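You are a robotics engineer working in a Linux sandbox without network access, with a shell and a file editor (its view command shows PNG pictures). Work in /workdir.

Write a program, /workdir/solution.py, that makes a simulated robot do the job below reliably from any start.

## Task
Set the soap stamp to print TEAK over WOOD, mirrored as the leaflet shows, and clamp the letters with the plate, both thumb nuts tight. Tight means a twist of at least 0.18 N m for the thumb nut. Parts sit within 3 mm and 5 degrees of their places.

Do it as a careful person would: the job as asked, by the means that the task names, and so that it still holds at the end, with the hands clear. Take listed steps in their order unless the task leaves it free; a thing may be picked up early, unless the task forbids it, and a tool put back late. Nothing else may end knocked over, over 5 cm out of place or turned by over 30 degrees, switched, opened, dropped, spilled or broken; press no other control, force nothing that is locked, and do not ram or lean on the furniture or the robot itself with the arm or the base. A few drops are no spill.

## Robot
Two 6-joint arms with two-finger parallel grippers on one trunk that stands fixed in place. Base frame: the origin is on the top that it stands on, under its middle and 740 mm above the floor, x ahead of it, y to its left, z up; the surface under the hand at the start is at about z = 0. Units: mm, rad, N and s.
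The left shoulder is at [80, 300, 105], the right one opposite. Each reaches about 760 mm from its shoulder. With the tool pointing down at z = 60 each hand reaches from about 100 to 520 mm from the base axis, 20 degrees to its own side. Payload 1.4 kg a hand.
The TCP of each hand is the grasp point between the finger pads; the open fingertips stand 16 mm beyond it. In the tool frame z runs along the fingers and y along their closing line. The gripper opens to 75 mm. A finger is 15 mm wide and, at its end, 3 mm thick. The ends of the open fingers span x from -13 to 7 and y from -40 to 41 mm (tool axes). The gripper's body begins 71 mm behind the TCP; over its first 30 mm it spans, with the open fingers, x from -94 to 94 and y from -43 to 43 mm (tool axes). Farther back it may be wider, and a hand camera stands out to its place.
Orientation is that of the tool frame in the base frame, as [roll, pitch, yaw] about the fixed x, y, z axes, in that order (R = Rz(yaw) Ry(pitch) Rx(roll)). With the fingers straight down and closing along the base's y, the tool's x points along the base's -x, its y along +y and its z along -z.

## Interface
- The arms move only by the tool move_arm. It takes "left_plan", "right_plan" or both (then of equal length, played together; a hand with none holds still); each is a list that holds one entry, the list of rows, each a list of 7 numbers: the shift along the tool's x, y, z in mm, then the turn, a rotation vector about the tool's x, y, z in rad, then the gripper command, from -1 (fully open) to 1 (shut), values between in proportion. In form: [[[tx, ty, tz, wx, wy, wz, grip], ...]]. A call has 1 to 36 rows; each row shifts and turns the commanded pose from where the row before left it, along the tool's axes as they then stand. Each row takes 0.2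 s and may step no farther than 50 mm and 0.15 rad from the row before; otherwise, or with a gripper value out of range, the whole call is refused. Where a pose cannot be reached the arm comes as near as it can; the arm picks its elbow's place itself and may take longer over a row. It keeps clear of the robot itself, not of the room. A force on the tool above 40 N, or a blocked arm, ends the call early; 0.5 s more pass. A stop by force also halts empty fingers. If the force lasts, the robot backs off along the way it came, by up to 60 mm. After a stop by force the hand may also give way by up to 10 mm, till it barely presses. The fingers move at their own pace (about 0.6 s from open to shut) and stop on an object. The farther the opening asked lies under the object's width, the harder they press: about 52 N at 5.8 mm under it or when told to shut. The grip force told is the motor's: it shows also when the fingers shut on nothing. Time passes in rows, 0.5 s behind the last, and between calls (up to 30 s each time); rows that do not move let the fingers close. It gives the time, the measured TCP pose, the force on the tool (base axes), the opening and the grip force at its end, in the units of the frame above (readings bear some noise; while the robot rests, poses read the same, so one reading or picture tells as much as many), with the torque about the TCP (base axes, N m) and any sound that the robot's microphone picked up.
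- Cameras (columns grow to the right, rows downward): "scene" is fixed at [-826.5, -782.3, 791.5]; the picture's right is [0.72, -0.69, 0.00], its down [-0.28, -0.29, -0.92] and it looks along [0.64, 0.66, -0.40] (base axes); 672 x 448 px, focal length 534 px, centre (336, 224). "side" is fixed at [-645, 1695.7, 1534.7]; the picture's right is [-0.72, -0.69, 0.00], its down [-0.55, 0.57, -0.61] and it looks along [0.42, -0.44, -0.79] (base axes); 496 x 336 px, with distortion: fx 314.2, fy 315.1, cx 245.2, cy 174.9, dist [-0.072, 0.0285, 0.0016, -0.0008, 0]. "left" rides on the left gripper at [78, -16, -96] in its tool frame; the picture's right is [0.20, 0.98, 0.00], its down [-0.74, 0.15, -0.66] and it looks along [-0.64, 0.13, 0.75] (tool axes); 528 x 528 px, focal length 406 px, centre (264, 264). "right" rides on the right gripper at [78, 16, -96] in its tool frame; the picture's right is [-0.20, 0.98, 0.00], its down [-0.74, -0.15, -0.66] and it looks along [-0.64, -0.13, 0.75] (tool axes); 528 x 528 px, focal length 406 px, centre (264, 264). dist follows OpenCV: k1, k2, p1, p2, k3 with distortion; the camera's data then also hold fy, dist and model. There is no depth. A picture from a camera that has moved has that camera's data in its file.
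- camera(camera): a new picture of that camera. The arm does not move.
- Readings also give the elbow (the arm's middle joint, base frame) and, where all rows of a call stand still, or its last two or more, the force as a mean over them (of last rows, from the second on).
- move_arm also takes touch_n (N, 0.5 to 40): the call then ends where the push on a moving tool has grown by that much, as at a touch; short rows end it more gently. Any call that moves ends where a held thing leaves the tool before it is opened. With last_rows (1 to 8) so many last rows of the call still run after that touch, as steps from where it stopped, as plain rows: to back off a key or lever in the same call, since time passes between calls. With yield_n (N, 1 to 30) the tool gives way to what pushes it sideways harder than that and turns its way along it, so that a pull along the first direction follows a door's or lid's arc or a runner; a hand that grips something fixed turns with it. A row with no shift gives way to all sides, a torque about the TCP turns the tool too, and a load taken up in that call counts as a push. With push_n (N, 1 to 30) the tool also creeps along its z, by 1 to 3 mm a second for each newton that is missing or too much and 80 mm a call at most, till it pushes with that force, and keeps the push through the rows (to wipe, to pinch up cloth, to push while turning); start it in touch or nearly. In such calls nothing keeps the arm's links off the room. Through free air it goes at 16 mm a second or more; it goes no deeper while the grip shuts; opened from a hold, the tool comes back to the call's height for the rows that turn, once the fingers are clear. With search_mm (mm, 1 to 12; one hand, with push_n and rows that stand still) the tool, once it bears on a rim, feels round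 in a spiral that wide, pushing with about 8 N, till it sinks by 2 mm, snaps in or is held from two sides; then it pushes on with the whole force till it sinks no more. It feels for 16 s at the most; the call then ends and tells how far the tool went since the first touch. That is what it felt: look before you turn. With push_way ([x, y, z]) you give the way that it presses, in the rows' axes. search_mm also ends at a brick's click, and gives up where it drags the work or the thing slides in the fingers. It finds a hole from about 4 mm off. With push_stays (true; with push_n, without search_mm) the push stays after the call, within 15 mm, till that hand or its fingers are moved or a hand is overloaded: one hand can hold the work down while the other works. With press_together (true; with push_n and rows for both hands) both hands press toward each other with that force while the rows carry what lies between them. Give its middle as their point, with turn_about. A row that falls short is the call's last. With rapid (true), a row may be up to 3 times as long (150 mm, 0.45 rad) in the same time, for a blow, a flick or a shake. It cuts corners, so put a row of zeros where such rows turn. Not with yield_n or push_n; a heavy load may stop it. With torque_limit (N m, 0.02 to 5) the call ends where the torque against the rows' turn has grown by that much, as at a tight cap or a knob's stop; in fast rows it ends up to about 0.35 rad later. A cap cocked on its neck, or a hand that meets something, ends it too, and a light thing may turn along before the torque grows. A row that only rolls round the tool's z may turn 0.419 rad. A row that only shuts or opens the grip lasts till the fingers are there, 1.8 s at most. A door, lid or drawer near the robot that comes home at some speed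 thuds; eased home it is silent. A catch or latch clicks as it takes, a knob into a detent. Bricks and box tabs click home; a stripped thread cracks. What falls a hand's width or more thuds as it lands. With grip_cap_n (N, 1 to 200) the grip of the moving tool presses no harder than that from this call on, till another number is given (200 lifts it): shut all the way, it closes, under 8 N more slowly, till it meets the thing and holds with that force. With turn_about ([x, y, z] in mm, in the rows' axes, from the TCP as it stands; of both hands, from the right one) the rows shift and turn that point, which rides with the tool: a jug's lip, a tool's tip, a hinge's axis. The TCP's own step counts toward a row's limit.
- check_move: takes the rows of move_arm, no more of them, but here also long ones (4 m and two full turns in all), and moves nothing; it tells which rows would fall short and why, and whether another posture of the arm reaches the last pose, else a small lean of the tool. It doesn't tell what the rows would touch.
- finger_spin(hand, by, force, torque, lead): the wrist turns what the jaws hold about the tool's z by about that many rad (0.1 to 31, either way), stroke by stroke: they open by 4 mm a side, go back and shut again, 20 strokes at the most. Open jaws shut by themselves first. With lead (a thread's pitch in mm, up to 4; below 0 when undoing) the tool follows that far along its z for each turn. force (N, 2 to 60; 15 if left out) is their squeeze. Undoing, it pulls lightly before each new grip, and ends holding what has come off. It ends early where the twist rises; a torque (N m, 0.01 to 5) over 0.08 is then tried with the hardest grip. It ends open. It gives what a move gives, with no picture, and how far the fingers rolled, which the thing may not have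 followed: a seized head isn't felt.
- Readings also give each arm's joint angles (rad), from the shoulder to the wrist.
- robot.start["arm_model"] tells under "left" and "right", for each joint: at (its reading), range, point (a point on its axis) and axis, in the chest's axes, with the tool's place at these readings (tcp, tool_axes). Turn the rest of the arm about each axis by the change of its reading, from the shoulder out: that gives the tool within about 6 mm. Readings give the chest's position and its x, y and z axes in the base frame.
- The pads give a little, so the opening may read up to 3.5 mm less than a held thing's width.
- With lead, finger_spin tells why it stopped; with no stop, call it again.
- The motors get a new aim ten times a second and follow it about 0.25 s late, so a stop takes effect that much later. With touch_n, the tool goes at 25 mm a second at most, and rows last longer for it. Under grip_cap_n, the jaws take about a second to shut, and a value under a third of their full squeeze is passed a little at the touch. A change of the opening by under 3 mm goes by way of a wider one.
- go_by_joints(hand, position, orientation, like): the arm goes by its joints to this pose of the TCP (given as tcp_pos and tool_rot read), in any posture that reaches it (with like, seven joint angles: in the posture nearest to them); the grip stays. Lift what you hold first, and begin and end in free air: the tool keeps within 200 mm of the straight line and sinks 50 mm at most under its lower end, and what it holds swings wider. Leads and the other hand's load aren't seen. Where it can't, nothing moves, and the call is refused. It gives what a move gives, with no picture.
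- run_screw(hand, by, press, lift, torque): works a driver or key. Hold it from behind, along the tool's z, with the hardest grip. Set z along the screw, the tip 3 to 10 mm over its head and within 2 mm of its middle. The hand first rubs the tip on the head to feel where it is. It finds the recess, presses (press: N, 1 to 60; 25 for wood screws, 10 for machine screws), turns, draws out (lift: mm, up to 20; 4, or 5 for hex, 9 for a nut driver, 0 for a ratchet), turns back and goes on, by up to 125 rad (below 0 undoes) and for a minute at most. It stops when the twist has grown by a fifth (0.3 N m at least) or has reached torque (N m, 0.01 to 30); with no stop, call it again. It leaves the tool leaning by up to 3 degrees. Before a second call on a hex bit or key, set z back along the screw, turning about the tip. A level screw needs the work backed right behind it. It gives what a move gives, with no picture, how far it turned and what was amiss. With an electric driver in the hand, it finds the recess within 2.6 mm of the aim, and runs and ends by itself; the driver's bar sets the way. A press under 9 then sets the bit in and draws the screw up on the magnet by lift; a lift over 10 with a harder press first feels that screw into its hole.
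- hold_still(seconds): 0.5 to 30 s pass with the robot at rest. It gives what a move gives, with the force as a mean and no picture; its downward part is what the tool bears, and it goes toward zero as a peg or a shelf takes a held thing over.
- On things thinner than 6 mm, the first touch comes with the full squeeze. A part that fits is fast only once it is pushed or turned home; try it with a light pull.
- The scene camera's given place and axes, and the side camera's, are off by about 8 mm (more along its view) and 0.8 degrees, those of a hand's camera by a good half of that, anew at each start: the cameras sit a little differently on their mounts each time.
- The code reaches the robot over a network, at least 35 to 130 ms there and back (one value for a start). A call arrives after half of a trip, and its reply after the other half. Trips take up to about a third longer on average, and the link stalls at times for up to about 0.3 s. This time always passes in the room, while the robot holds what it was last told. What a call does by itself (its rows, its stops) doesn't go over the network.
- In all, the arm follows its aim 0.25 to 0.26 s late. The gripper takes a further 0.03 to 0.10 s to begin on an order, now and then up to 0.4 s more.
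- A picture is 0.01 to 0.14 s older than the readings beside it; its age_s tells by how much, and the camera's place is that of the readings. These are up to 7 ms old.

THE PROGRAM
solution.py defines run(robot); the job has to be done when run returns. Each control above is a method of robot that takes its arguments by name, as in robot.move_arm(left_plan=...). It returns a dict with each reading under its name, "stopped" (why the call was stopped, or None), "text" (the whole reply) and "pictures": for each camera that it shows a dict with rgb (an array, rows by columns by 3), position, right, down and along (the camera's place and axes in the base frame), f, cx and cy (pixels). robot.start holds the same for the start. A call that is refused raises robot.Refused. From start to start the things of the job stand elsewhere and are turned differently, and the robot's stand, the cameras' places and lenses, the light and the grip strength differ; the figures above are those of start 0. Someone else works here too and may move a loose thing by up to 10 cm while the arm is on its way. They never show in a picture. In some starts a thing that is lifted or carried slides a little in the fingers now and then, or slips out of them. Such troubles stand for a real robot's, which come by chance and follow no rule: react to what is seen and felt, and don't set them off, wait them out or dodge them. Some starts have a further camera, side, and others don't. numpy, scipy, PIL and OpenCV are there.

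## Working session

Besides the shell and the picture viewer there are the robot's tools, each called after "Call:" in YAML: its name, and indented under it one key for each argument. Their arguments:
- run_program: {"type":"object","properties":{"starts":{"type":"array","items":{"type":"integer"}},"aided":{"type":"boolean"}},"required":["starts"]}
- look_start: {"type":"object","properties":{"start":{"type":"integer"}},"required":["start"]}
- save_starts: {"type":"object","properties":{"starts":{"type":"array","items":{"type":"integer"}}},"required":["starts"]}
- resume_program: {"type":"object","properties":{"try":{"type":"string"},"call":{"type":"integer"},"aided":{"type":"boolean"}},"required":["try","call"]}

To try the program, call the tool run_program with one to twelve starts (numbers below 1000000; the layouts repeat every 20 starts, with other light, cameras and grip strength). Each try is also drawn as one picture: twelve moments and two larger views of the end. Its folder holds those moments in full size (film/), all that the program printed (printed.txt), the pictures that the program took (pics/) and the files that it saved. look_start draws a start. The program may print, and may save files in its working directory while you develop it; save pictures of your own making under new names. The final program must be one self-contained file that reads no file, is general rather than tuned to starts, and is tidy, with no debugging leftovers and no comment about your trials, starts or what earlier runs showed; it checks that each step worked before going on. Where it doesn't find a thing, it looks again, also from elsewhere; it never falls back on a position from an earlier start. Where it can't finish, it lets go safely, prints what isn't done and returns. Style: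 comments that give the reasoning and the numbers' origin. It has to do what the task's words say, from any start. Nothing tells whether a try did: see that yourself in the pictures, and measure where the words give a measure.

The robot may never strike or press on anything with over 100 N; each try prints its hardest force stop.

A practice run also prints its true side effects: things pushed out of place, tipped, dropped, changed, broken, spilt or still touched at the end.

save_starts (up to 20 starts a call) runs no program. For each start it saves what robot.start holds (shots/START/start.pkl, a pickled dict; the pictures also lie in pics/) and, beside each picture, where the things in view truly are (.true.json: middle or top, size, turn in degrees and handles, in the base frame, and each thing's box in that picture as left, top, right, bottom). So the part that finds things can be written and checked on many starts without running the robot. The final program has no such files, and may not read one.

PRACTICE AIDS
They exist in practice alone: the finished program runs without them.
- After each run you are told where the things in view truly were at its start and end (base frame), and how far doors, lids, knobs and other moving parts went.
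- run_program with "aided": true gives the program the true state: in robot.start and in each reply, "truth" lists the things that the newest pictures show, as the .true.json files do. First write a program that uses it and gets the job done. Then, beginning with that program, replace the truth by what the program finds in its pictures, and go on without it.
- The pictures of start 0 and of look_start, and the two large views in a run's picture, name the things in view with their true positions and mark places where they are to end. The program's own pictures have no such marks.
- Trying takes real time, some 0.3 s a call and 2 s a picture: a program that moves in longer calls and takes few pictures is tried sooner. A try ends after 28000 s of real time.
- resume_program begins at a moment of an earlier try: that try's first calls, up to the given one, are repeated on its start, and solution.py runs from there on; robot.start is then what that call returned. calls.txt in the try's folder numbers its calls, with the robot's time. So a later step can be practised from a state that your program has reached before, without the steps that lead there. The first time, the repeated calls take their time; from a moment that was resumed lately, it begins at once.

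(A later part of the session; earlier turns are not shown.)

```bash
cd /workdir && cat src/i_job.py
```

```text
# ----------------------------------------------------------------------------------------------
# Getting to know the bench, and taking and carrying things
# ----------------------------------------------------------------------------------------------

class Failure(Exception):
    """The job can't be finished."""


class Worker:
    """Both arms with their cameras: what every step of the job has in common."""

    def __init__(self, robot):
        self.robot, self.bench = robot, Bench()
        self.arms = [Arm(robot, side, self.bench) for side in ("right", "left")]
        self.holder_views = []      # arm, joint readings and fit of each calibration picture

    def go(self, arm, tool):
        for other in self.arms:
            if other is not arm:
                other.park()
        arm.travel(tool)

    # Calibration

    def survey(self):
        """Looks round from near the arms' bases, as the tall leaflet may stand anywhere farther out."""
        shots = []
        for arm in self.arms:
            own = [arm.shoot()]
            for place in ((25, 240, 160), (50, 240, 160), (75, 240, 160), (65, 120, 140), (15, 120, 140),
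                          (-25, 240, 160), (-5, 240, 160)):
                arm.travel(arm.facing(*place))
                own.append(arm.shoot())
            arm.hand, arm.open_shot = fit_fingers(own).frame, own[0]
            for shot in own:
                arm.place_camera(shot)
            # The fingers are of a neutral dark grey.
            fingers = cv2.erode(own[0].finger_mask(), np.ones((9, 9), np.uint8)) > 0
            arm.white = np.median([shot.raw[fingers].mean(0) for shot in own], axis=0)
            for shot in own:
                shot.balance(arm.white)
            shots += [(arm, shot) for shot in own]
        score, holder = search_flat([shot for _, shot in shots], HOLDER, HOLDER_TOP, (350, 0), 350)[0]
        if score < 0.4:
            raise Failure("the holder is not to be seen")
        # The stamp faces the one who sets it.
        self.bench.set_holder(holder if holder[:2, 1] @ holder[:2, 3] > 0 else holder @ pose(rotation=turn(np.pi * Z)))
        for arm in self.arms[::-1]:
            shots += [(arm, shot) for shot in self.view_holder(arm)]
        plate = Thing(PLATE, self.bench.holder @ pose((0, RESTS_Y, RESTS_TOP - HOLDER_TOP)))
        self.bench.things.append(plate)
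        self.bench.search_anew()
        for arm, shot in shots:
            arm.place_camera(shot)
            self.bench.take_in(shot, shot.open_view())
        dbg("survey", self)  #DBG

    def view_holder(self, arm):
        """Calibrates an arm on pictures of the holder from five unlike poses."""
        shots, poses, good = [], [], 0
        while good < 5 and len(poses) < 9:
            _, tool = choose_view([arm], self.bench, self.bench.holder[:3, 3], earlier=poses, steepness=0.3)
            if tool is None:
                break
            poses.append(tool)
            self.go(arm, tool)
            shot = arm.shoot()
            shots.append(shot)
            guess = self.bench.holder
            if good < 2:
                guess = search_flat([shot], HOLDER, HOLDER_TOP, guess[:2, 3], 60)[0][1]
                guess = guess @ pose(rotation=turn(np.pi * Z * (guess[:3, 1] @ self.bench.holder[:3, 1] < 0)))
            fit = fit_shape(shot, HOLDER, shot.seen_from_here(guess), weights(10, 10, 15, 0.06, 0.06, 0.07), 25, restarts=12)
            dbg("fit", "calib", shot, HOLDER, fit)  #DBG
            if fit.share > 0.75 and fit.matched > 80:
                good += 1
                self.holder_views.append((arm, shot.joints, fit))
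                self.calibrate()
        if good < 2:
            raise Failure(f"the {arm.side} hand's camera does not make out the holder")
        return shots

    def calibrate(self):
        """Finds the joints' offsets and the holder's place that agree best with all its pictures."""
        spreads, usual = np.tile(ERROR_SPREADS, 2), np.tile(USUAL_ERRORS, 2)
        # Beside the fit's own error there is the play of the joints: 0.4 mm and 0.002 rad.
        play = np.diag(np.square([0.4] * 3 + [0.002] * 3))
        roots = [np.linalg.cholesky(np.linalg.inv(np.linalg.inv(fit.information + 1e-6 * np.eye(6)) + play)).T
                 for _, _, fit in self.holder_views]

        def misses(values):
            holder = lying_flat(*values[-3:-1], HOLDER_TOP, values[-1])
            errors = dict(zip(self.arms, values[:-3].reshape(2, -1)))
            return np.concatenate([(values[:-3] - usual) / spreads] + [
                root @ difference(fit.frame, arm.hand @ inverse(arm.tool_at(joints, errors[arm])) @ holder)
                for root, (arm, joints, fit) in zip(roots, self.holder_views)])

        start = np.r_[self.arms[0].errors, self.arms[1].errors, self.bench.holder[:2, 3], yaw_of(self.bench.holder)]
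        values = least_squares(misses, start, loss="soft_l1", f_scale=2, x_scale=np.r_[spreads, 10, 10, 0.04], max_nfev=25).x
        for arm, errors in zip(self.arms, values[:-3].reshape(2, -1)):
            arm.errors = errors
        self.bench.set_holder(lying_flat(*values[-3:-1], HOLDER_TOP, values[-1]))
        dbg("calib", self, misses(values))  #DBG

    # Looking

    def look(self, arm, target=None):
        """Takes a picture and brings the bench up to date. Returns whether it shows the target."""
        shot = arm.shoot()
        return self.bench.take_in(shot, self.view_past_load(arm, shot), target)

    @staticmethod
    def view_past_load(arm, shot):
        if arm.held is None:
            return shot.open_view()
        return shot.open_view([(shot.hand @ inverse(arm.grip), arm.held.shape)], 13)

    def face(self, point, earlier, **wishes):
        """Brings an open hand's camera before a point, and returns that arm, if any gets there.

        The pose is unlike the earlier ones, and is added to them.
        """
        for _ in range(3):
            arm, tool = choose_view(self.arms, self.bench, point, earlier=earlier[-4:], **wishes)
            if arm is None:
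                break
            earlier.append(tool)
            try:
                self.go(arm, tool)
            except Setback:
                continue
            if arm.width < FULL_OPENING - 5:
                arm.set_opening(FULL_OPENING)
            return arm
        earlier.append(np.eye(4))
        return None

    def look_at(self, thing):
        arm = self.face(thing.middle, thing.looks, normal=unit(thing.frame[:3, 2] + 0.3 * Z))
        return arm is not None and self.look(arm, thing)

    def search_further(self):
        """Looks at the nearest part of the bench that has not been searched. Returns whether there is any."""
        bench = self.bench
        cells = np.flatnonzero(~bench.searched)
        if len(cells):
            point = bench.cells[cells[np.linalg.norm(bench.cells[cells] - bench.last_loss, axis=1).argmin()]]
            arm = self.face(point, [], steepness=0.3, searching=True)
            if arm is not None:
                self.look(arm)
            # A part is at least as large as a cell, and the next search covers what this one skips.
            bench.searched |= np.linalg.norm(bench.cells - point, axis=1) < (35 if arm else 70)
        return len(cells) > 0

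    def seek(self, shape, letter=None):
        """A loose thing of that shape and letter. Reads doubtful letters, then searches the bench."""
        for _ in range(2):
            while True:
                things = self.bench.loose(shape)
                fitting = [thing for thing in things if thing.known and thing.letter == letter]
                if fitting:
                    return max(fitting, key=lambda thing: (-len(thing.bad_grips), thing.upright, thing.worth))
                doubtful = [thing for thing in things if not thing.known]
                unread = [thing for thing in doubtful if len(thing.looks) < 3]
                # A block that lies with its letter turned away is stood up to be read.
                lying = [thing for thing in doubtful if not thing.upright and thing.worth > 0.002]
                if unread:
                    self.look_at(max(unread, key=lambda t: (t.letter == letter, -len(t.looks), t.worth)))
                elif lying:
                    return lying[0]
                elif not self.search_further():
                    break
            self.bench.search_anew()
        raise Failure(f"no {letter or 'thumb nut'} is to be found")

    # Taking and setting down

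    def take(self, thing, arm, grip, letter=None):
        """Closes in on a thing, looking anew at each stage since it may be moved meanwhile, and lifts it."""
        opening = GRIPS[thing.shape].opening
        planned = thing.frame
        # Drawn back along its fingers, the hand has the thing in view however it is tilted.
        room, points = self.bench.obstacles(), hand_points(FULL_OPENING)
        lookouts = [planned @ grip @ pose(-back * Z) for back in (65, 50, 35)]
        lookouts = [tool for tool in lookouts if arm.margin(tool) > SAFE_MARGIN and crowding(room, points, tool, []) < 1]
        try:
            self.go(arm, (lookouts + [planned @ grip @ pose(-STRAIGHT * Z)])[0])
        except Setback:
            thing.bad_grips.append((arm.side, planned @ grip))
            raise
        for stage in range(4):
            if not self.look(arm, thing):
                thing.worth = 0.0
                if thing in self.bench.things:
                    thing.bad_grips.append((arm.side, planned @ grip))
                    if not self.look_at(thing) and len(thing.bad_grips) > 2 and thing in self.bench.things:
                        self.bench.things.remove(thing)
                raise Setback("it is not where it was")
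            change = difference(planned, thing.frame)
            dbg("take", thing, change)  #DBG
            if norm(change[:3]) > 25 or norm(change[3:]) > 0.3 or thing.known and thing.letter != letter:
                raise Setback("it lies otherwise than it seemed to")
            ready = drawn_back(thing.frame @ grip)
            if stage and norm(difference(arm.tool, ready)[:3]) < 5:
                break
            arm.order_opening(opening)
            arm.travel(ready, opening)
        goal = thing.frame @ grip
        if not np.isfinite(crowding(self.bench.obstacles(thing), hand_points(opening), goal, [], 0)):
            raise Setback("there is no room for the fingers")
        arm.glide(goal @ pose(-12 * Z), goal, pace=5)
        miss = difference(arm.tool, goal)
        if norm(miss[:3]) < 4:
            arm.set_opening(0)
        dbg("grip", arm, miss)  #DBG
        # The pads give: the opening may read up to 3.5 mm less than the width.
        if not -4.5 < arm.width - GRIPS[thing.shape].width < 2:
            thing.bad_grips.append((arm.side, goal))
            self.let_go(arm, opening + 4)
            raise Setback("the fingers did not close on it")
        arm.held, arm.grip = thing, inverse(thing.frame) @ arm.tool
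        self.bench.things.remove(thing)
        lifted = shifted(arm.tool, 12 * Z)
        arm.glide(lifted if arm.margin(lifted) > 0.01 else drawn_back(arm.tool))
        self.check_hold(arm, arm.shoot())

    def check_hold(self, arm, shot):
        """Measures how the thing lies in the fingers, since it may slide there or slip out."""
        shape = arm.held.shape
        guess = shot.hand @ inverse(arm.grip)
        view = shot.open_view([(shot.seen_from_here(thing.frame), shape) for thing in self.bench.all(shape)], 3)
        # The pads fix it along their closing line and against turning about any other line.
        to_tool = np.kron(np.eye(2), arm.grip[:3, :3].T)
        for loose, reach in ((1, 8), (5, 35)):
            trust = to_tool.T @ weights(1.5 * loose, 1.0, 1.0 * loose, 0.02, 0.03 * loose, 0.02) @ to_tool
            fit = fit_shape(shot, shape, guess, trust, reach, view, restarts=3 * loose)
            dbg("fit", "hold", shot, shape, fit, guess)  #DBG
            if fit.share > 0.4 and not arm.dropped:
                arm.grip = inverse(fit.frame) @ shot.hand
                return
        raise Setback("the thing is not seen in the fingers")

    def let_go(self, arm, opening):
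        """Opens the fingers where they are and draws them back."""
        if arm.held is not None:
            arm.held.frame, arm.held.worth = arm.load, 0.002
            self.bench.things.append(arm.held)
            arm.held = None
        arm.set_opening(opening)
        back = drawn_back(arm.tool)
        arm.glide(back if arm.margin(back) > 0 else shifted(arm.tool, 10 * Z))

    def set_down(self, arm, goal):
        """Sets what the hand holds on a free spot, chosen with the next grip in mind."""
        thing = arm.held
        for _ in range(4):
            planner = Planner(self.arms, self.bench, thing, goal)
            choice = planner.choose_spot([(arm, arm.grip, 0.0)])
            if choice is None:
                break
            tool = choice[2]
            self.go(arm, shifted(tool, 15 * Z))
            shot = arm.shoot()
            grip = arm.grip
            self.check_hold(arm, shot)
            self.bench.take_in(shot, self.view_past_load(arm, shot))
            free = crowding(self.bench.obstacles(), arm.outline(planner.grips.opening), shifted(tool, 8 * Z), [], 0)
            if norm(difference(grip, arm.grip)[3:]) < 0.1 and np.isfinite(free):
                # The arm gives about 0.6 mm for each newton, so it needs no stop on the force.
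                corners = apply(tool @ inverse(arm.grip), thing.shape.corners)
                tool = shifted(tool, (self.bench.ground_at(corners.mean(0)) - 4 - corners[:, 2].min()) * Z)
                arm.glide(shifted(tool, 12 * Z), tool, pace=3, pressing=True)
                dbg("down", arm, tool)  #DBG
                arm.glide(shifted(arm.tool, -0.5 * Z), pace=4, pressing=True)
                self.let_go(arm, planner.grips.opening + 4)
                if thing.frame[2, 2] > 0.9:     # from an edge of its sole it drops upright
                    thing.frame = lying_flat(*thing.frame[:2, 3], self.bench.ground_at(thing.middle), yaw_of(thing.frame))
                thing.looks, thing.bad_grips = [], []
                return
        raise Failure("there is no free spot to set a part down")

    def fetch(self, shape, goal, letter=None):
        """Returns an arm that holds such a thing in a grip that can bring it to the goal."""
        for _ in range(5):
            thing = self.seek(shape, letter)
            plan = Planner(self.arms, self.bench, thing, goal).choose_grip()
            dbg("plan", thing, plan)  #DBG
            if plan is None:
                self.look_at(thing)
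                raise Setback("no hand can take it")
            arm, grip, direct = plan
            self.take(thing, arm, grip, letter)
            if direct and thing.known:
                return arm
            self.set_down(arm, goal)
        raise Setback("it does not come to lie well in the hand")

    def persist(self, step, goal, *arguments):
        """Tries a step till it works. After a setback the hands are emptied, so that it can begin anew."""
        for _ in range(8):
            try:
                for arm in self.arms:
                    self.empty(arm, goal)
                return step(goal, *arguments)
            except Setback as setback:
                trouble = setback
                dbg("note", "SETBACK", setback)  #DBG
        raise Failure(trouble)

    def empty(self, arm, goal):
        if arm.dropped:
            arm.held = None
            self.bench.search_anew(arm.tool[:3, 3])
        if arm.held is not None:
            self.set_down(arm, goal)
```

```bash
cd /workdir && cat src/j_steps.py dev/x4.py dev/hook.py
```

```text
# ----------------------------------------------------------------------------------------------
# The steps of the leaflet
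# ----------------------------------------------------------------------------------------------

class Pocket:
    """A letter's place in the holder. All its frames are given in the holder's frame.

    The arms come to rest up to 1.5 mm off, but a pocket leaves 0.4 mm on each side of a foot. So
    a block goes in leaning: its lowest corner is put well inside the pocket, and slid into the
    pocket's corner. It leans away from the letters that are set, and by no more than lets the
    foot go all the way down.
    """

    LEAN, INSIDE = 6 * DEG, np.array([2.7, 3.2, 0])

    def __init__(self, letter, x, y):
        self.letter, self.seat = letter, pose((x, y, -POCKET_DEPTH))
        self.outwards = np.array([-1, np.sign(y), 0])
        self.corner = np.array([x, y, 0]) + self.outwards * np.r_[POCKET_SIZE, 0] / 2
        self.foot_corner = self.outwards * (BODY, FOOT, 0) / 2
        self.halves = [0, np.pi] if letter == "O" else [0]

    def leaning(self, inside, height, lean=LEAN):
        """A block's frame with its lowest corner so far inside the pocket's corner, at that height."""
        return (pose(self.corner - inside * self.outwards + height * Z, turn(lean * np.cross(Z, self.outwards)))
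                @ pose(-self.foot_corner))


class Guesses:
    """How far a part must lie from where it was seen to belong (x, y, yaw), learnt from each try."""

    def __init__(self, *spreads):
        draws = np.random.default_rng(0).normal(size=(3000, 3)) * 1.8
        self.offsets, self.odds = draws * spreads, np.exp(-np.sqrt(1 + (draws ** 2).sum(1)) * 1.5)

    def learn(self, offset, play, passed):
        near = np.exp(-0.5 * (((self.offsets - offset) / play) ** 2).sum(1))
        self.odds *= 0.02 + near if passed else 1 - 0.85 * near

    @property
    def best(self):
        return self.offsets[self.odds.argmax()]


class Job(Worker):

    def see_holder(self, arm, shot, guess=None):
        """The holder's frame as this picture has it, with the arm's present error in it."""
        covering = [(shot.seen_from_here(thing.frame), thing.shape) for thing in self.bench.things]
        covering += [(shot.hand @ inverse(arm.grip), arm.held.shape)] if arm.held else []
        guess = shot.seen_from_here(self.bench.holder if guess is None else guess)
        fit = fit_shape(shot, HOLDER, guess, weights(2, 2, 2, 0.012, 0.012, 0.012), 14, shot.open_view(covering), restarts=6)
        dbg("fit", "holder", shot, HOLDER, fit, guess)  #DBG
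        if fit.share < 0.6 or fit.matched < 30:
            raise Setback("the holder is not made out")
        return shot.camera @ fit.frame

    def letter_goal(self, pocket):
        holder = self.bench.holder
        # The block comes down beside its pocket, on the side where no letter stands yet.
        ways = [moved_by(holder[:3, :3] @ (pocket.outwards * -pocket.INSIDE + 4 * Z)), moved_by(15 * Z - 5 * holder[:3, 0])]
        return Goal([spun(holder @ pocket.leaning(0, -5), half) for half in pocket.halves], ways, BODY + 7, 26 * DEG)

    def set_letter(self, goal, pocket):
        arm = self.fetch(BLOCK, goal, pocket.letter)
        choice = arm.margin(np.array(goal.frames) @ arm.grip).argmax()
        for _ in range(6):
            self.go(arm, goal.ways[-1](goal.frames[choice] @ arm.grip))
            shot = arm.shoot()
            self.check_hold(arm, shot)
            if self.insert(arm, pocket, self.see_holder(arm, shot), pocket.halves[choice]):
                break
            arm.glide(shifted(arm.tool, 10 * Z), pressing=True)
        else:
            raise Setback("it does not go into its pocket")
        thing = arm.held
        arm.relax()
        self.let_go(arm, goal.opening)
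        thing.frame, thing.in_place = self.bench.holder @ pocket.seat, True

    def insert(self, arm, pocket, holder, half):
        """Feels the block's foot into its pocket. Returns whether it has sunk in."""

        def tool(*place):
            return spun(holder @ pocket.leaning(*place), half) @ arm.grip

        def corner():
            return apply(inverse(holder) @ spun(arm.load, half), pocket.foot_corner)

        def tell(what):  #DBG
            dbg("note", "   ", what, (corner() - pocket.corner) * (-pocket.outwards + Z), "f", holder[:3, :3].T @ arm.force)  #DBG

        arm.glide(tool(pocket.INSIDE, 4), pace=5)
        tell("over")  #DBG
        arm.glide(tool(pocket.INSIDE, -5), pace=2.5, pressing=True)
        tell("touch")  #DBG
        touch = corner()[2]
        arm.glide(tool(pocket.INSIDE, touch - 0.7), tool(-3.5, touch - 1.2), pace=1.5, pressing=True)
        tell("slid")  #DBG
        arm.glide(tool(-3, touch - 4), tool(-1, touch - 9, pocket.LEAN / 3), pace=1.5, pressing=True)
        tell("down")  #DBG
        return corner()[2] < min(touch - 3.5, -3.5) or corner()[2] < -6

    def plate_goal(self):
        # The fingertips stand 2.5 mm under the plate, and so meet the holder first.
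        return Goal([spun(shifted(self.bench.holder, 5 * Z), half) for half in (0, np.pi)], [moved_by(35 * Z)],
                    PLATE_SIZE[1] + 8, 20 * DEG)

    def set_plate(self, goal):
        plate = self.seek(PLATE)
        plan = Planner(self.arms, self.bench, plate, goal).choose_grip()
        dbg("plan", plate, plan)  #DBG
        if plan is None:
            self.look_at(plate)
            raise Setback("no hand can take it")
        arm, grip, _ = plan
        # The plate will hide the holder. So the hand first looks at it from where it is to come back to.
        half = (0, np.pi)[arm.margin(np.array(goal.frames) @ grip).argmax()]
        self.go(arm, arm.tool_at(arm.raised(arm.joints_for(spun(self.bench.holder, half) @ grip), arm.outline(), 90)[-1]))
        arm.set_opening(FULL_OPENING)
        holder = spun(self.see_holder(arm, arm.shoot()), half)
        self.take(plate, arm, grip)
        self.go(arm, shifted(holder, 36 * Z) @ arm.grip)
        self.feel_down(arm, lying_flat(*holder[:3, 3], yaw_of(holder)))
        arm.relax()
        self.let_go(arm, goal.opening)
        plate.frame, plate.in_place = shifted(self.bench.holder, PLATE_SEAT * Z), True

    def feel_down(self, arm, holder):
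        """Lowers the plate over the letters and then the studs, by steps of 3 mm: about 6 N at most.

        Where it doesn't sink, it is lifted a little and tried at the likeliest place that is left.
        """
        guesses, passed, offset = Guesses(0.8, 0.8, 0.25 * DEG), False, np.zeros(3)
        over_letters, over_studs = np.array([1.2, 0.65, 0.8 * DEG]), np.array([0.55, 0.55, 0.35 * DEG])

        def measure():
            there = inverse(holder) @ arm.load
            return np.r_[there[:2, 3], yaw_of(there)], there[2, 3] + abs(there[2, 0]) * STUD_X

        def tool(offset, height):
            return holder @ lying_flat(*offset[:2], height, offset[2]) @ arm.grip

        self.check_hold(arm, arm.shoot())
        arm.glide(tool(offset, 29.5), pace=3)
        for _ in range(60):
            _, before = measure()
            arm.glide(tool(offset, apply(inverse(holder), arm.load[:3, 3])[2] - 3), pace=2, pressing=True)
            if before < STUD_TOP + 3:       # where only one end bears, the plate tips in the fingers
                self.check_hold(arm, arm.shoot())
            at, height = measure()
            dbg("note", "   feel", at * (1, 1, 1 / DEG), height, "f", holder[:3, :3].T @ arm.force)  #DBG
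            if height < 8:
                arm.glide(tool(at, 2), pace=2, pressing=True)
                return
            if not passed and height < 21:
                passed = True
                guesses.learn(at, over_letters, True)
                offset = guesses.best
            if before - height < 1.2:
                guesses.learn(at, over_studs if passed else over_letters, False)
                offset = guesses.best
                arm.glide(tool(at, height + 1.8), tool(offset, height + 1.8), tool(offset, height + 0.8), pace=2, pressing=True)
        arm.glide(tool(at, 36), pace=3)
        raise Setback("it does not go down over the letters and studs")


def run(robot):
    job = Job(robot)
    job.survey()
    dbg("state", job, "survey")  #DBG
    for slot in SLOTS:
        pocket = Pocket(*slot)
        job.persist(job.set_letter, job.letter_goal(pocket), pocket)
    dbg("state", job, "letters")  #DBG
    job.persist(job.set_plate, job.plate_goal())
    for arm in job.arms:
        arm.park()
    dbg("state", job, "plate")  #DBG
def tr(name,near=None): 
    c=[t for t in _L['truth'].values() if t['name']==name];t=c[0] if near is None else min(c,key=lambda t:norm(apply(_gauge(),near)-t['centre']));return t['centre'],t['yaw'],t['tilt'],t['foot_top_z']
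def _run(robot):
    st=os.getcwd().split('start')[-1]
    job=_load(robot,f'/workdir/runs/010_start{st}/state_letters.pkl');H=job.bench.holder
    job.persist(job.set_plate,job.plate_goal())
    for a in job.arms: a.park()
    dbg('state',job,'plate')
    for side in (1,-1):
        seat=H@pose((side*STUD_X,0,STUD_TOP))
        goal=Goal([spun(seat,a*30*DEG) for a in range(12)],[moved_by(22*Z)],38,3*DEG)
        arm=job.fetch(NUT,goal)
        k=arm.margin(np.array(goal.frames)@arm.grip).argmax()
        job.go(arm,moved_by(22*Z)(goal.frames[k]@arm.grip))
        shot=arm.shoot();job.check_hold(arm,shot)
        try: hol=job.see_holder(arm,shot)
        except Setback: hol=H
        P('plate',tr('keeper plate'),'nut in tool',inverse(arm.grip)[:3,3])
        top=spun(hol@pose((side*STUD_X,0,STUD_TOP)),k*30*DEG)
        def tell(w):
            d=difference(spun(top,-k*30*DEG),spun(arm.load,-k*30*DEG));arm.shoot();P('  ',w,d[:3],d[3:]/DEG,'f',arm.force,'w',arm.width,tr('thumb nut',top[:3,3]))
        arm.glide(shifted(top,4*Z)@arm.grip,pace=5);tell('over')
        arm.glide(shifted(top,-3*Z)@arm.grip,pace=2,pressing=True);tell('touch')
        arm.glide(shifted(arm.tool,-3*Z),pace=2,pressing=True);tell('more')
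        for n in range(5):
            r=robot.finger_spin(hand=arm.side,by=[6.3,12,31,31,10][n],lead=1.0,torque=0.35);arm.take_readings(r);arm.aim=arm.reading;tell('spun')
        arm.order_opening(40);thing=arm.held;job.let_go(arm,40);thing.in_place=True;thing.frame=shifted(seat,-9*Z)
    for a in job.arms: a.park()
# ---- development hook (never in the final program) ----
import pickle,time,sys,traceback,os
np.set_printoptions(precision=2,suppress=True,linewidth=200)
_L=dict(calls=0,pics=0,t=0,truth={},n=0,t0=time.time());_out=None;MAXPICS=260
def P(*a):
    print('[c%d p%d t%.0f]'%(_L['calls'],_L['pics'],_L['t']),*[round(x,2) if isinstance(x,float) else x for x in a],file=_out,flush=True)
class Spy:
    def __init__(s,r): s.r=r;s.start=r.start;s.Refused=r.Refused;s.see(r.start)
    def see(s,o):
        _L['t']=o.get('time',_L['t'])
        if o.get('truth'):
            names={t['name'] for t in o['truth']}
            for t in o['truth']:
                k=[k for k,v in _L['truth'].items() if v['name']==t['name'] and (t['name'] not in('thumb nut','letter o block') or norm(np.subtract(v['centre'],t['centre']))<20)]
                _L['truth'][k[0] if k else len(_L['truth'])]=t
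    def __getattr__(s,n):
        def f(**k):
            if _L['pics']>MAXPICS: raise SystemExit('budget')
            o=getattr(s.r,n)(**k);_L['calls']+=1;_L['pics']+=len(o.get('pictures') or {});s.see(o)
            extra=[l for l in o['text'].split('\n') if not l.startswith(('time:','left_','right_','chest')) and l.strip() and 'joints allow' not in l]
            extra=[l for l in extra if 'changed by as much' not in l];st=o.get('stopped');st=None if st and 'changed by as much' in st else st
            if n!='camera' and (st or extra): P(n,'stop:',st,'|',' / '.join(extra)[:420])
            return o
        return f
def _gauge():
    h=[t for t in _L['truth'].values() if t['name']=='type holder']
    if not h or 'bench' not in _L: return np.eye(4)
    return lying_flat(*h[0]['centre'][:2],HOLDER_TOP,h[0]['yaw']*DEG)@inverse(_L['bench'].holder)
def _near(thing):
    key='block' if thing.shape is BLOCK else 'nut' if thing.shape is NUT else 'plate'
    c=[t for t in _L['truth'].values() if key in t['name']]
    if not c: return ''
    m=apply(_gauge(),thing.middle)
    t=min(c,key=lambda t:norm(m-t['centre']));return f"| true {t['name'][6:9]} d={np.round(m-t['centre'],1)} yaw {t['yaw']} tilt {t['tilt']}"
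_SH={'brass':BLOCK,'red':NUT,'steel':PLATE}
def _save(j,tag):
    def th(t): return {**t.__dict__,'shape':t.shape.colour}
    S=dict(arms=[{**{k:v for k,v in a.__dict__.items() if k not in('robot','bench')},'open_shot':a.open_shot.__dict__,'held':a.held and th(a.held)} for a in j.arms],
           bench={**j.bench.__dict__,'things':[th(t) for t in j.bench.things]},truth=_L['truth'])
    pickle.dump(S,open(f'state_{tag}.pkl','wb'));P('STATE',tag,'at call',_L['calls'])
def _load(robot,path):
    S=pickle.load(open(path,'rb'));j=Job(robot)
    def th(d):
        t=Thing(_SH[d['shape']],d['frame']);t.__dict__.update({**d,'shape':t.shape});return t
    j.bench.__dict__.update({**S['bench'],'things':[th(d) for d in S['bench']['things']]});j.bench.set_holder(j.bench.holder)
    for a,d in zip(j.arms,S['arms']):
        s=Shot.__new__(Shot);s.__dict__.update(d['open_shot']);a.__dict__.update({**d,'open_shot':s,'held':d['held'] and th(d['held'])})
    _L['bench']=j.bench;_L['truth']=S['truth'];return j
def _th(t): return f"{t.shape.colour} {t.letter} {t.lead:.2f} w{t.worth*1e3:.1f} {t.middle.round()} yaw {yaw_of(t.frame)/DEG:.0f} tilt {np.arccos(np.clip(t.frame[2,2],-1,1))/DEG:.0f} {_near(t)}"
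def _draw(tag,shot,shape,frame,text):
    k=2;im=cv2.resize(np.clip(shot.rgb[:,:,::-1],0,255).astype('u1'),None,fx=k,fy=k,interpolation=cv2.INTER_CUBIC)
    m=match_edges(shot,shape,frame,shot.blank()==0,2,True)
    if m is not None:
        u=shot.project(frame,m[0]);res=((m[1]-u)*m[2]).sum(1)
        for p,e in zip(u,res): cv2.circle(im,tuple(np.round(((p+.5)*k-.5)*16).astype(int)),18,(0,255,0) if abs(e)<.9 else (0,0,255),-1,cv2.LINE_AA,4)
    im=im[::-1,::-1].copy();cv2.putText(im,f"p{_L['pics']} {tag} {text}",(4,30),0,1,(0,255,255),2)
    _L['n']+=1;cv2.imwrite(f"o{_L['pics']:03d}_{tag}.jpg",im,[cv2.IMWRITE_JPEG_QUALITY,80])
def dbg(what,*a):
    if what=='note': P(*a)
    elif what=='fit':
        tag,shot,shape,fit=a[:4];d=difference(a[4],fit.frame) if len(a)>4 else np.zeros(6)
        P('  fit',tag,'%.2f'%fit.share,fit.matched,d[:3],d[3:]/DEG);_draw(tag,shot,shape,fit.frame,'%.2f'%fit.share)
    elif what=='calib':
        j,m=a
        if len(j.holder_views)%10==0: P('calib rms %.2f'%np.sqrt((m**2).mean()),j.bench.holder[:2,3],yaw_of(j.bench.holder)/DEG,*[np.r_[x.errors[:6]/DEG,x.errors[12:15],x.errors[15:]/DEG].round(1) for x in j.arms]);_L['bench']=j.bench
    elif what=='state': _save(*a)
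    elif what=='survey':
        for t in a[0].bench.things: P(' ',_th(t))
    elif what=='plan':
        t,p=a;P('PLAN',_th(t))
        if p: T=t.frame@p[1];P('    ',p[0].side,'direct' if p[2] else 'relay','grip',p[1][:3,3].round(1),'z',p[1][:3,2].round(2),'joints',(p[0].joints_for(T)/DEG).round(),'cpu %.0f'%time.process_time())
    elif what=='take': P('  take',a[0].letter,'%.2f w%.1f'%(a[0].lead,a[0].worth*1e3),a[1][:3],a[1][3:]/DEG,_near(a[0]))
    elif what=='lag':
        arm,lag,r=a;_LAG.append((_L['calls'],arm.side,arm.aim.copy(),lag,bool(r['stopped']),arm.held is not None,arm.force.copy()))
        if norm(lag[:3])>6: P('  LAG',arm.side,arm.aim[:3,:3]@lag[:3],lag[3:]/DEG,arm.force)
    elif what=='grip': P('  grip w',a[0].width,'miss',a[1][:3],a[1][3:]/DEG,'f',a[0].force)
    elif what=='down': P('  down at',a[1][:3,3].round(),'dz',a[0].tool[2,3]-a[1][2,3],'f',a[0].force)
_run=run;_LAG=[];_META=[]
_shoot=Arm.shoot
def _sh(s):
    o=_shoot(s);_META.append(dict(call=_L['calls'],pic=_L['pics'],side=s.side,opening=o.opening,camera=o.camera,hand=s.hand,white=s.white,holder=s.bench.holder,grip=s.grip if s.held else None,held=s.held and s.held.shape.colour,
        things=[(t.shape.colour,t.frame,t.letter,t.in_place) for t in s.bench.things],truth=list(_L['truth'].values())));return o
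Arm.shoot=_sh
def run(robot):
    global _out
    _out=open('log.txt','w')
    try: _run(Spy(robot))
    except BaseException: P(traceback.format_exc());print(traceback.format_exc().strip().split(chr(10))[-1][:150])
    pickle.dump((_LAG,_META),open('meta.pkl','wb'))
    P('END real %.0f cpu %.0f'%(time.time()-_L['t0'],time.process_time()))
```

```bash
cd /workdir && cat runs/013_start5/log.txt | cut -c1-420 | tail -90; ls runs/013_start5 | head -30
```

```text
[c0 p0 t722] PLAN steel None 0.00 w0.0 [222. -32.  22.] yaw -91 tilt 0 | true  pl d=[ 0.  -0.  -0.5] yaw -90.0 tilt 0
[c0 p0 t722]      right direct grip [ 1.5 -0.  13.5] z [ 0.  0. -1.] joints [ 64.  20. 101.  55.  91. -28.] cpu 0
[c3 p1 t729]   fit holder 0.90 96 [ 0.02 -0.36 -0.33] [-0.18  0.2   0.26]
[c5 p2 t732]   fit plate 0.90 182 [-1.36 -0.41 -2.15] [-0.03  0.58 -0.  ]
[c5 p2 t732]   take None 0.00 w2.9 [-1.36 -0.41 -2.15] [-0.03  0.58 -0.  ] | true  pl d=[-0.4  1.3 -2.7] yaw -90.0 tilt 0
[c7 p3 t734]   fit plate 0.87 199 [-0.21 -0.06  0.35] [-0.08 -0.3   0.05]
[c7 p3 t734]   take None 0.00 w3.7 [-1.57 -0.47 -1.8 ] [-0.11  0.28  0.05] | true  pl d=[-0.5  1.6 -2.3] yaw -90.0 tilt 0
[c9 p3 t737]   grip w 57.3 miss [0.1  0.28 1.22] [-0.16  0.23 -0.16] f [0.2 1.1 3.6]
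[c11 p4 t738]   fit hold 0.73 135 [0.39 1.36 0.16] [-0.18  0.23 -0.14]
[c13 p5 t741]   fit hold 0.69 128 [ 0.24 -0.09  0.39] [-0.22 -0.25 -0.03]
[c15 p5 t744]    feel [ 0.21 -1.04  0.03] 26.98 f [-2.62  2.88  2.  ]
[c17 p5 t747]    feel [-0.07 -0.5   0.03] 26.55 f [-0.51  1.2   0.1 ]
[c18 p5 t748]    feel [-0.2  -0.7   0.03] 26.29 f [-1.91  1.09  4.9 ]
[c20 p5 t751]    feel [-0.01  0.18  0.03] 26.7 f [-0.29 -1.2   0.6 ]
[c21 p5 t752]    feel [-0.49 -0.18  0.03] 26.17 f [-1.7   0.59  4.9 ]
[c23 p5 t754]    feel [-0.27  0.88  0.03] 26.65 f [-1.    0.59 -1.  ]
[c24 p5 t755]    feel [-0.34  0.5   0.03] 24.65 f [-0.5  0.1 -0.7]
[c25 p5 t756]    feel [-0.43  0.81  0.03] 23.85 f [-2.52  2.78  4.6 ]
[c27 p5 t759]    feel [-0.36  1.05  0.03] 24.26 f [-1.01  1.39  3.1 ]
[c29 p5 t762]    feel [-0.43  0.24  0.15] 24.43 f [-1.51  0.99  1.2 ]
[c30 p5 t763]    feel [-0.65 -0.13  0.15] 24.25 f [-3.01  1.68  3.4 ]
[c32 p5 t766]    feel [0.55 0.32 0.15] 24.15 f [-2.11  0.99  1.6 ]
[c34 p5 t768]    feel [-1.64 -1.01  0.32] 26.26 f [-0.1 -0.5  2.8]
[c36 p5 t771]    feel [0.29 1.38 0.04] 25.12 f [-1.5   0.39 -0.6 ]
[c37 p5 t772]    feel [-0.6   1.44  0.15] 23.16 f [-0.2  0.5 -1. ]
[c38 p5 t773]    feel [-0.6   1.76  0.15] 21.39 f [-0.3  0.7 -0.6]
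[c39 p5 t774]    feel [0.17 1.95 0.04] 18.11 f [ 1.51 -1.99 -1.3 ]
[c40 p5 t776]    feel [-0.67  1.69  0.15] 14.99 f [-1.91  0.99 -0.3 ]
[c42 p6 t777]   fit hold 0.55 101 [-0.07 -0.02 -0.02] [ 0.17  0.1  -0.01]
[c42 p6 t777]    feel [-0.98  0.86  0.18] 12.35 f [ 0.  -0.1 -0.3]
[c44 p7 t778]   fit hold 0.54 99 [ 0.13 -0.01  0.18] [ 0.17 -0.09 -0.07]
[c44 p7 t778]    feel [-0.72  1.15  0.07] 10.68 f [0.7 0.2 0. ]
[c46 p8 t779]   fit hold 0.49 91 [-0.01 -0.    0.  ] [-0.13  0.07  0.03]
[c46 p8 t779]    feel [-0.73  1.14  0.08] 8.99 f [ 0.61 -1.6  -0.2 ]
[c48 p9 t780]   fit hold 0.47 88 [-0.02  0.04 -0.17] [ 0.32 -0.15  0.01]
[c48 p9 t780]    feel [-1.13  1.36  0.09] 7.6 f [-0.   0.1 -0.1]
[c53 p9 t790] STATE plate at call 53
[c53 p9 t790] PLAN red None 0.00 w3.7 [412. -24.  18.] yaw -5 tilt 0 | true nut d=[-0.5  0.7  0.6] yaw 123.0 tilt 0
[c53 p9 t790]      right direct grip [ 0.  0. 23.] z [ 0.  0. -1.] joints [34. 43. 65. 69. 91. 81.] cpu 1
[c55 p10 t795]   take None 0.00 w4.0 [ 0.27 -0.23  0.1 ] [-0.04 -0.43  4.51] | true nut d=[-0.3  0.4  0.7] yaw 123.0 tilt 0
[c57 p11 t797]   take None 0.00 w5.0 [ 1.19 -1.44 -0.56] [ 0.13 -0.99  4.89] | true nut d=[ 0.4 -0.9  0. ] yaw 123.0 tilt 0
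[c59 p11 t800]   grip w 26.2 miss [-0.03  0.21 -0.19] [-0.12  0.   -0.3 ] f [-2.2 -0.4  0.5]
[c61 p12 t801]   fit hold 0.68 45 [ 0.38 -0.54  0.53] [0.38 0.52 0.69]
[c63 p13 t804]   fit hold 0.71 48 [ 0.03 -0.25 -0.21] [-0.29  0.18  0.44]
[c63 p13 t804]   fit holder 0.79 30 [ 0.93  1.37 -0.42] [0.27 0.27 0.71]
[c63 p13 t804] plate ([347.0, -29.0, 28.0], -90.0, 0, [25.0, 30.0]) nut in tool [-0.88 -0.64 22.95]
[c65 p14 t806]    over [ 0.73 -0.14  5.38] [ 0.13 -0.08  0.11] f [-0.2 -0.4  0.1] w 26.2 ([347.0, -105.0, 52.0], 121.0, 0, [44.0, 60.0])
[c67 p15 t807]    touch [ 0.15  0.27 -1.95] [ 0.13  0.16 -0.  ] f [0.4 0.8 0.1] w 26.2 ([347.0, -104.0, 45.0], 121.0, 0, [37.0, 53.0])
[c69 p16 t809]    more [-0.22 -0.16 -2.79] [ 0.29  0.14 -0.05] f [4.  2.  7.2] w 26.2 ([347.0, -104.0, 44.0], 121.0, 0, [36.0, 52.0])
[c70 p16 t847] finger_spin stop: None | fingers rolled: 6.301 / strokes: 3
[c71 p17 t847]    spun [-3.67 -0.69 -6.38] [ 0.22 -0.24 -0.16] f [ 1.   0.2 -1. ] w 62.6 ([346.0, -104.0, 43.0], 122.0, 0, [35.0, 51.0])
[c72 p17 t902] finger_spin stop: None | fingers rolled: 12.008 / strokes: 5
[c73 p18 t902]    spun [ -3.6   -0.95 -10.93] [ 0.31 -1.03 33.33] f [-0.2 -0.7 -0.6] w 41.8 ([346.0, -104.0, 41.0], 153.0, 0, [33.0, 49.0])
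[c74 p18 t970] finger_spin stop: None | fingers rolled: 10.297 / strokes: 4
[c75 p19 t970]    spun [ -3.76  -0.07 -12.13] [ -0.6   -0.02 -13.88] f [ 0.1 -0.3 -0.1] w 75.0 ([346.0, -104.0, 39.0], -74.0, 0, [31.0, 47.0])
[c76 p19 t1044] finger_spin stop: None | fingers rolled: 9.599 / strokes: 4
[c77 p20 t1044]    spun [ -3.61   3.55 -13.38] [  0.5    0.58 -25.25] f [0.1 0.  0.3] w 74.7 ([346.0, -104.0, 38.0], 98.0, 0, [30.0, 46.0])
[c78 p20 t1117] finger_spin stop: the twist at the wrist rose to the torque asked for | fingers rolled: 1.588 / strokes: 4 / stopped: the twist at the wrist rose to the torque asked for
[c79 p21 t1117]    spun [ 0.84 10.25 -6.07] [-0.42 -1.05 46.  ] f [-0.1  0.3  0.3] w 74.9 ([346.0, -103.0, 38.0], 92.0, 0, [30.0, 46.0])
[c81 p21 t1120] PLAN red None 0.00 w2.8 [161. -99.  17.] yaw -0 tilt 0 | true nut d=[-1.8 -0.2 -0.1] yaw 96.0 tilt 0
[c81 p21 t1120]      left direct grip [ 0.  0. 23.] z [ 0.  0. -1.] joints [68. 34. 80. 65. 90. 82.] cpu 2
[c84 p22 t1129]   take None 0.00 w3.8 [-1.7   1.64  0.59] [-0.17 -0.18  5.11] | true nut d=[-3.6  1.5  0.5] yaw 96.0 tilt 0
[c86 p23 t1131]   take None 0.00 w4.8 [-1.52  2.03  0.22] [-0.01 -0.04  4.84] | true nut d=[-3.4  1.9  0.2] yaw 96.0 tilt 0
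[c88 p23 t1133]   grip w 26.2 miss [ 0.34 -1.09  0.34] [-0.03  0.09  0.19] f [ 0.6 -0.6  1.3]
[c90 p24 t1135]   fit hold 0.63 43 [-0.03  0.88  0.47] [ 0.05  0.39 -0.14]
[c92 p25 t1139]   fit hold 0.59 40 [ 0.36  0.18 -0.6 ] [ 0.11  0.07 -0.12]
[c92 p25 t1139]   fit holder 0.69 25 [-1.04 -1.02  0.21] [ 0.07 -0.12 -0.47]
[c92 p25 t1139] plate ([347.0, -28.0, 28.0], -90.0, 0, [25.0, 30.0]) nut in tool [-0.15  0.31 22.98]
[c94 p26 t1140]    over [-0.43 -0.99  4.74] [-0.05 -0.02 -0.11] f [ 0.3 -0.8 -0.7] w 26.2 ([347.0, 45.0, 51.0], 121.0, 0, [43.0, 60.0])
[c96 p27 t1142]    touch [-0.36 -0.92 -3.04] [-0.13 -0.1  -0.11] f [-0.6  0.4 -0.4] w 26.2 ([347.0, 45.0, 44.0], 121.0, 0, [36.0, 52.0])
[c98 p28 t1143]    more [-0.64 -0.7  -3.61] [ 0.23 -0.47  0.16] f [ 3.3 -1.5  7.3] w 26.2 ([347.0, 45.0, 44.0], 121.0, 0, [36.0, 52.0])
[c99 p28 t1162] finger_spin stop: None | fingers rolled: 6.301 / strokes: 3
[c100 p29 t1162]    spun [-2.16 -1.23 -3.49] [ -0.58  -0.5  179.81] f [-0.8  0.7  0.1] w 41.6 ([347.0, 45.0, 43.0], 121.0, 0, [35.0, 51.0])
[c101 p29 t1227] finger_spin stop: None | fingers rolled: 9.425 / strokes: 4
[c102 p30 t1227]    spun [-2.83 -2.39  0.42] [   0.68    0.37 -179.21] f [-0.7  0.1 -0.2] w 75.0 ([347.0, 45.0, 41.0], -57.0, 0, [33.0, 49.0])
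[c103 p30 t1329] finger_spin stop: None | fingers rolled: 7.871 / strokes: 6
[c104 p31 t1329]    spun [-2.17 -0.3  -1.05] [  -0.58    0.42 -109.76] f [0.8 0.2 0.2] w 75.0 ([347.0, 45.0, 40.0], -122.0, 0, [32.0, 48.0])
[c105 p31 t1395] finger_spin stop: None | fingers rolled: 10.647 / strokes: 4
[c106 p32 t1395]    spun [-1.85 -0.67 -2.38] [  -0.36   -0.4  -178.45] f [-1.2  0.8 -0.6] w 75.0 ([347.0, 45.0, 39.0], 4.0, 0, [31.0, 47.0])
[c107 p32 t1448] finger_spin stop: the twist at the wrist rose to the torque asked for | fingers rolled: 4.66 / strokes: 4 / stopped: the twist at the wrist rose to the torque asked for
[c108 p33 t1448]    spun [-3.36 -2.55 -2.85] [ -1.37  -0.12 -86.66] f [-0.2 -0.1  0.5] w 62.1 ([347.0, 45.0, 38.0], 94.0, 0, [30.0, 46.0])
[c111 p33 t1454] END real 887 cpu 3
calls.txt
film
film.png
log.txt
meta.pkl
o001_holder.jpg
o002_plate.jpg
o003_plate.jpg
o004_hold.jpg
o005_hold.jpg
o006_hold.jpg
o007_hold.jpg
o008_hold.jpg
o009_hold.jpg
o012_hold.jpg
o013_hold.jpg
o013_holder.jpg
o024_hold.jpg
o025_hold.jpg
o025_holder.jpg
pics
printed.txt
solution.py
state_plate.pkl
```

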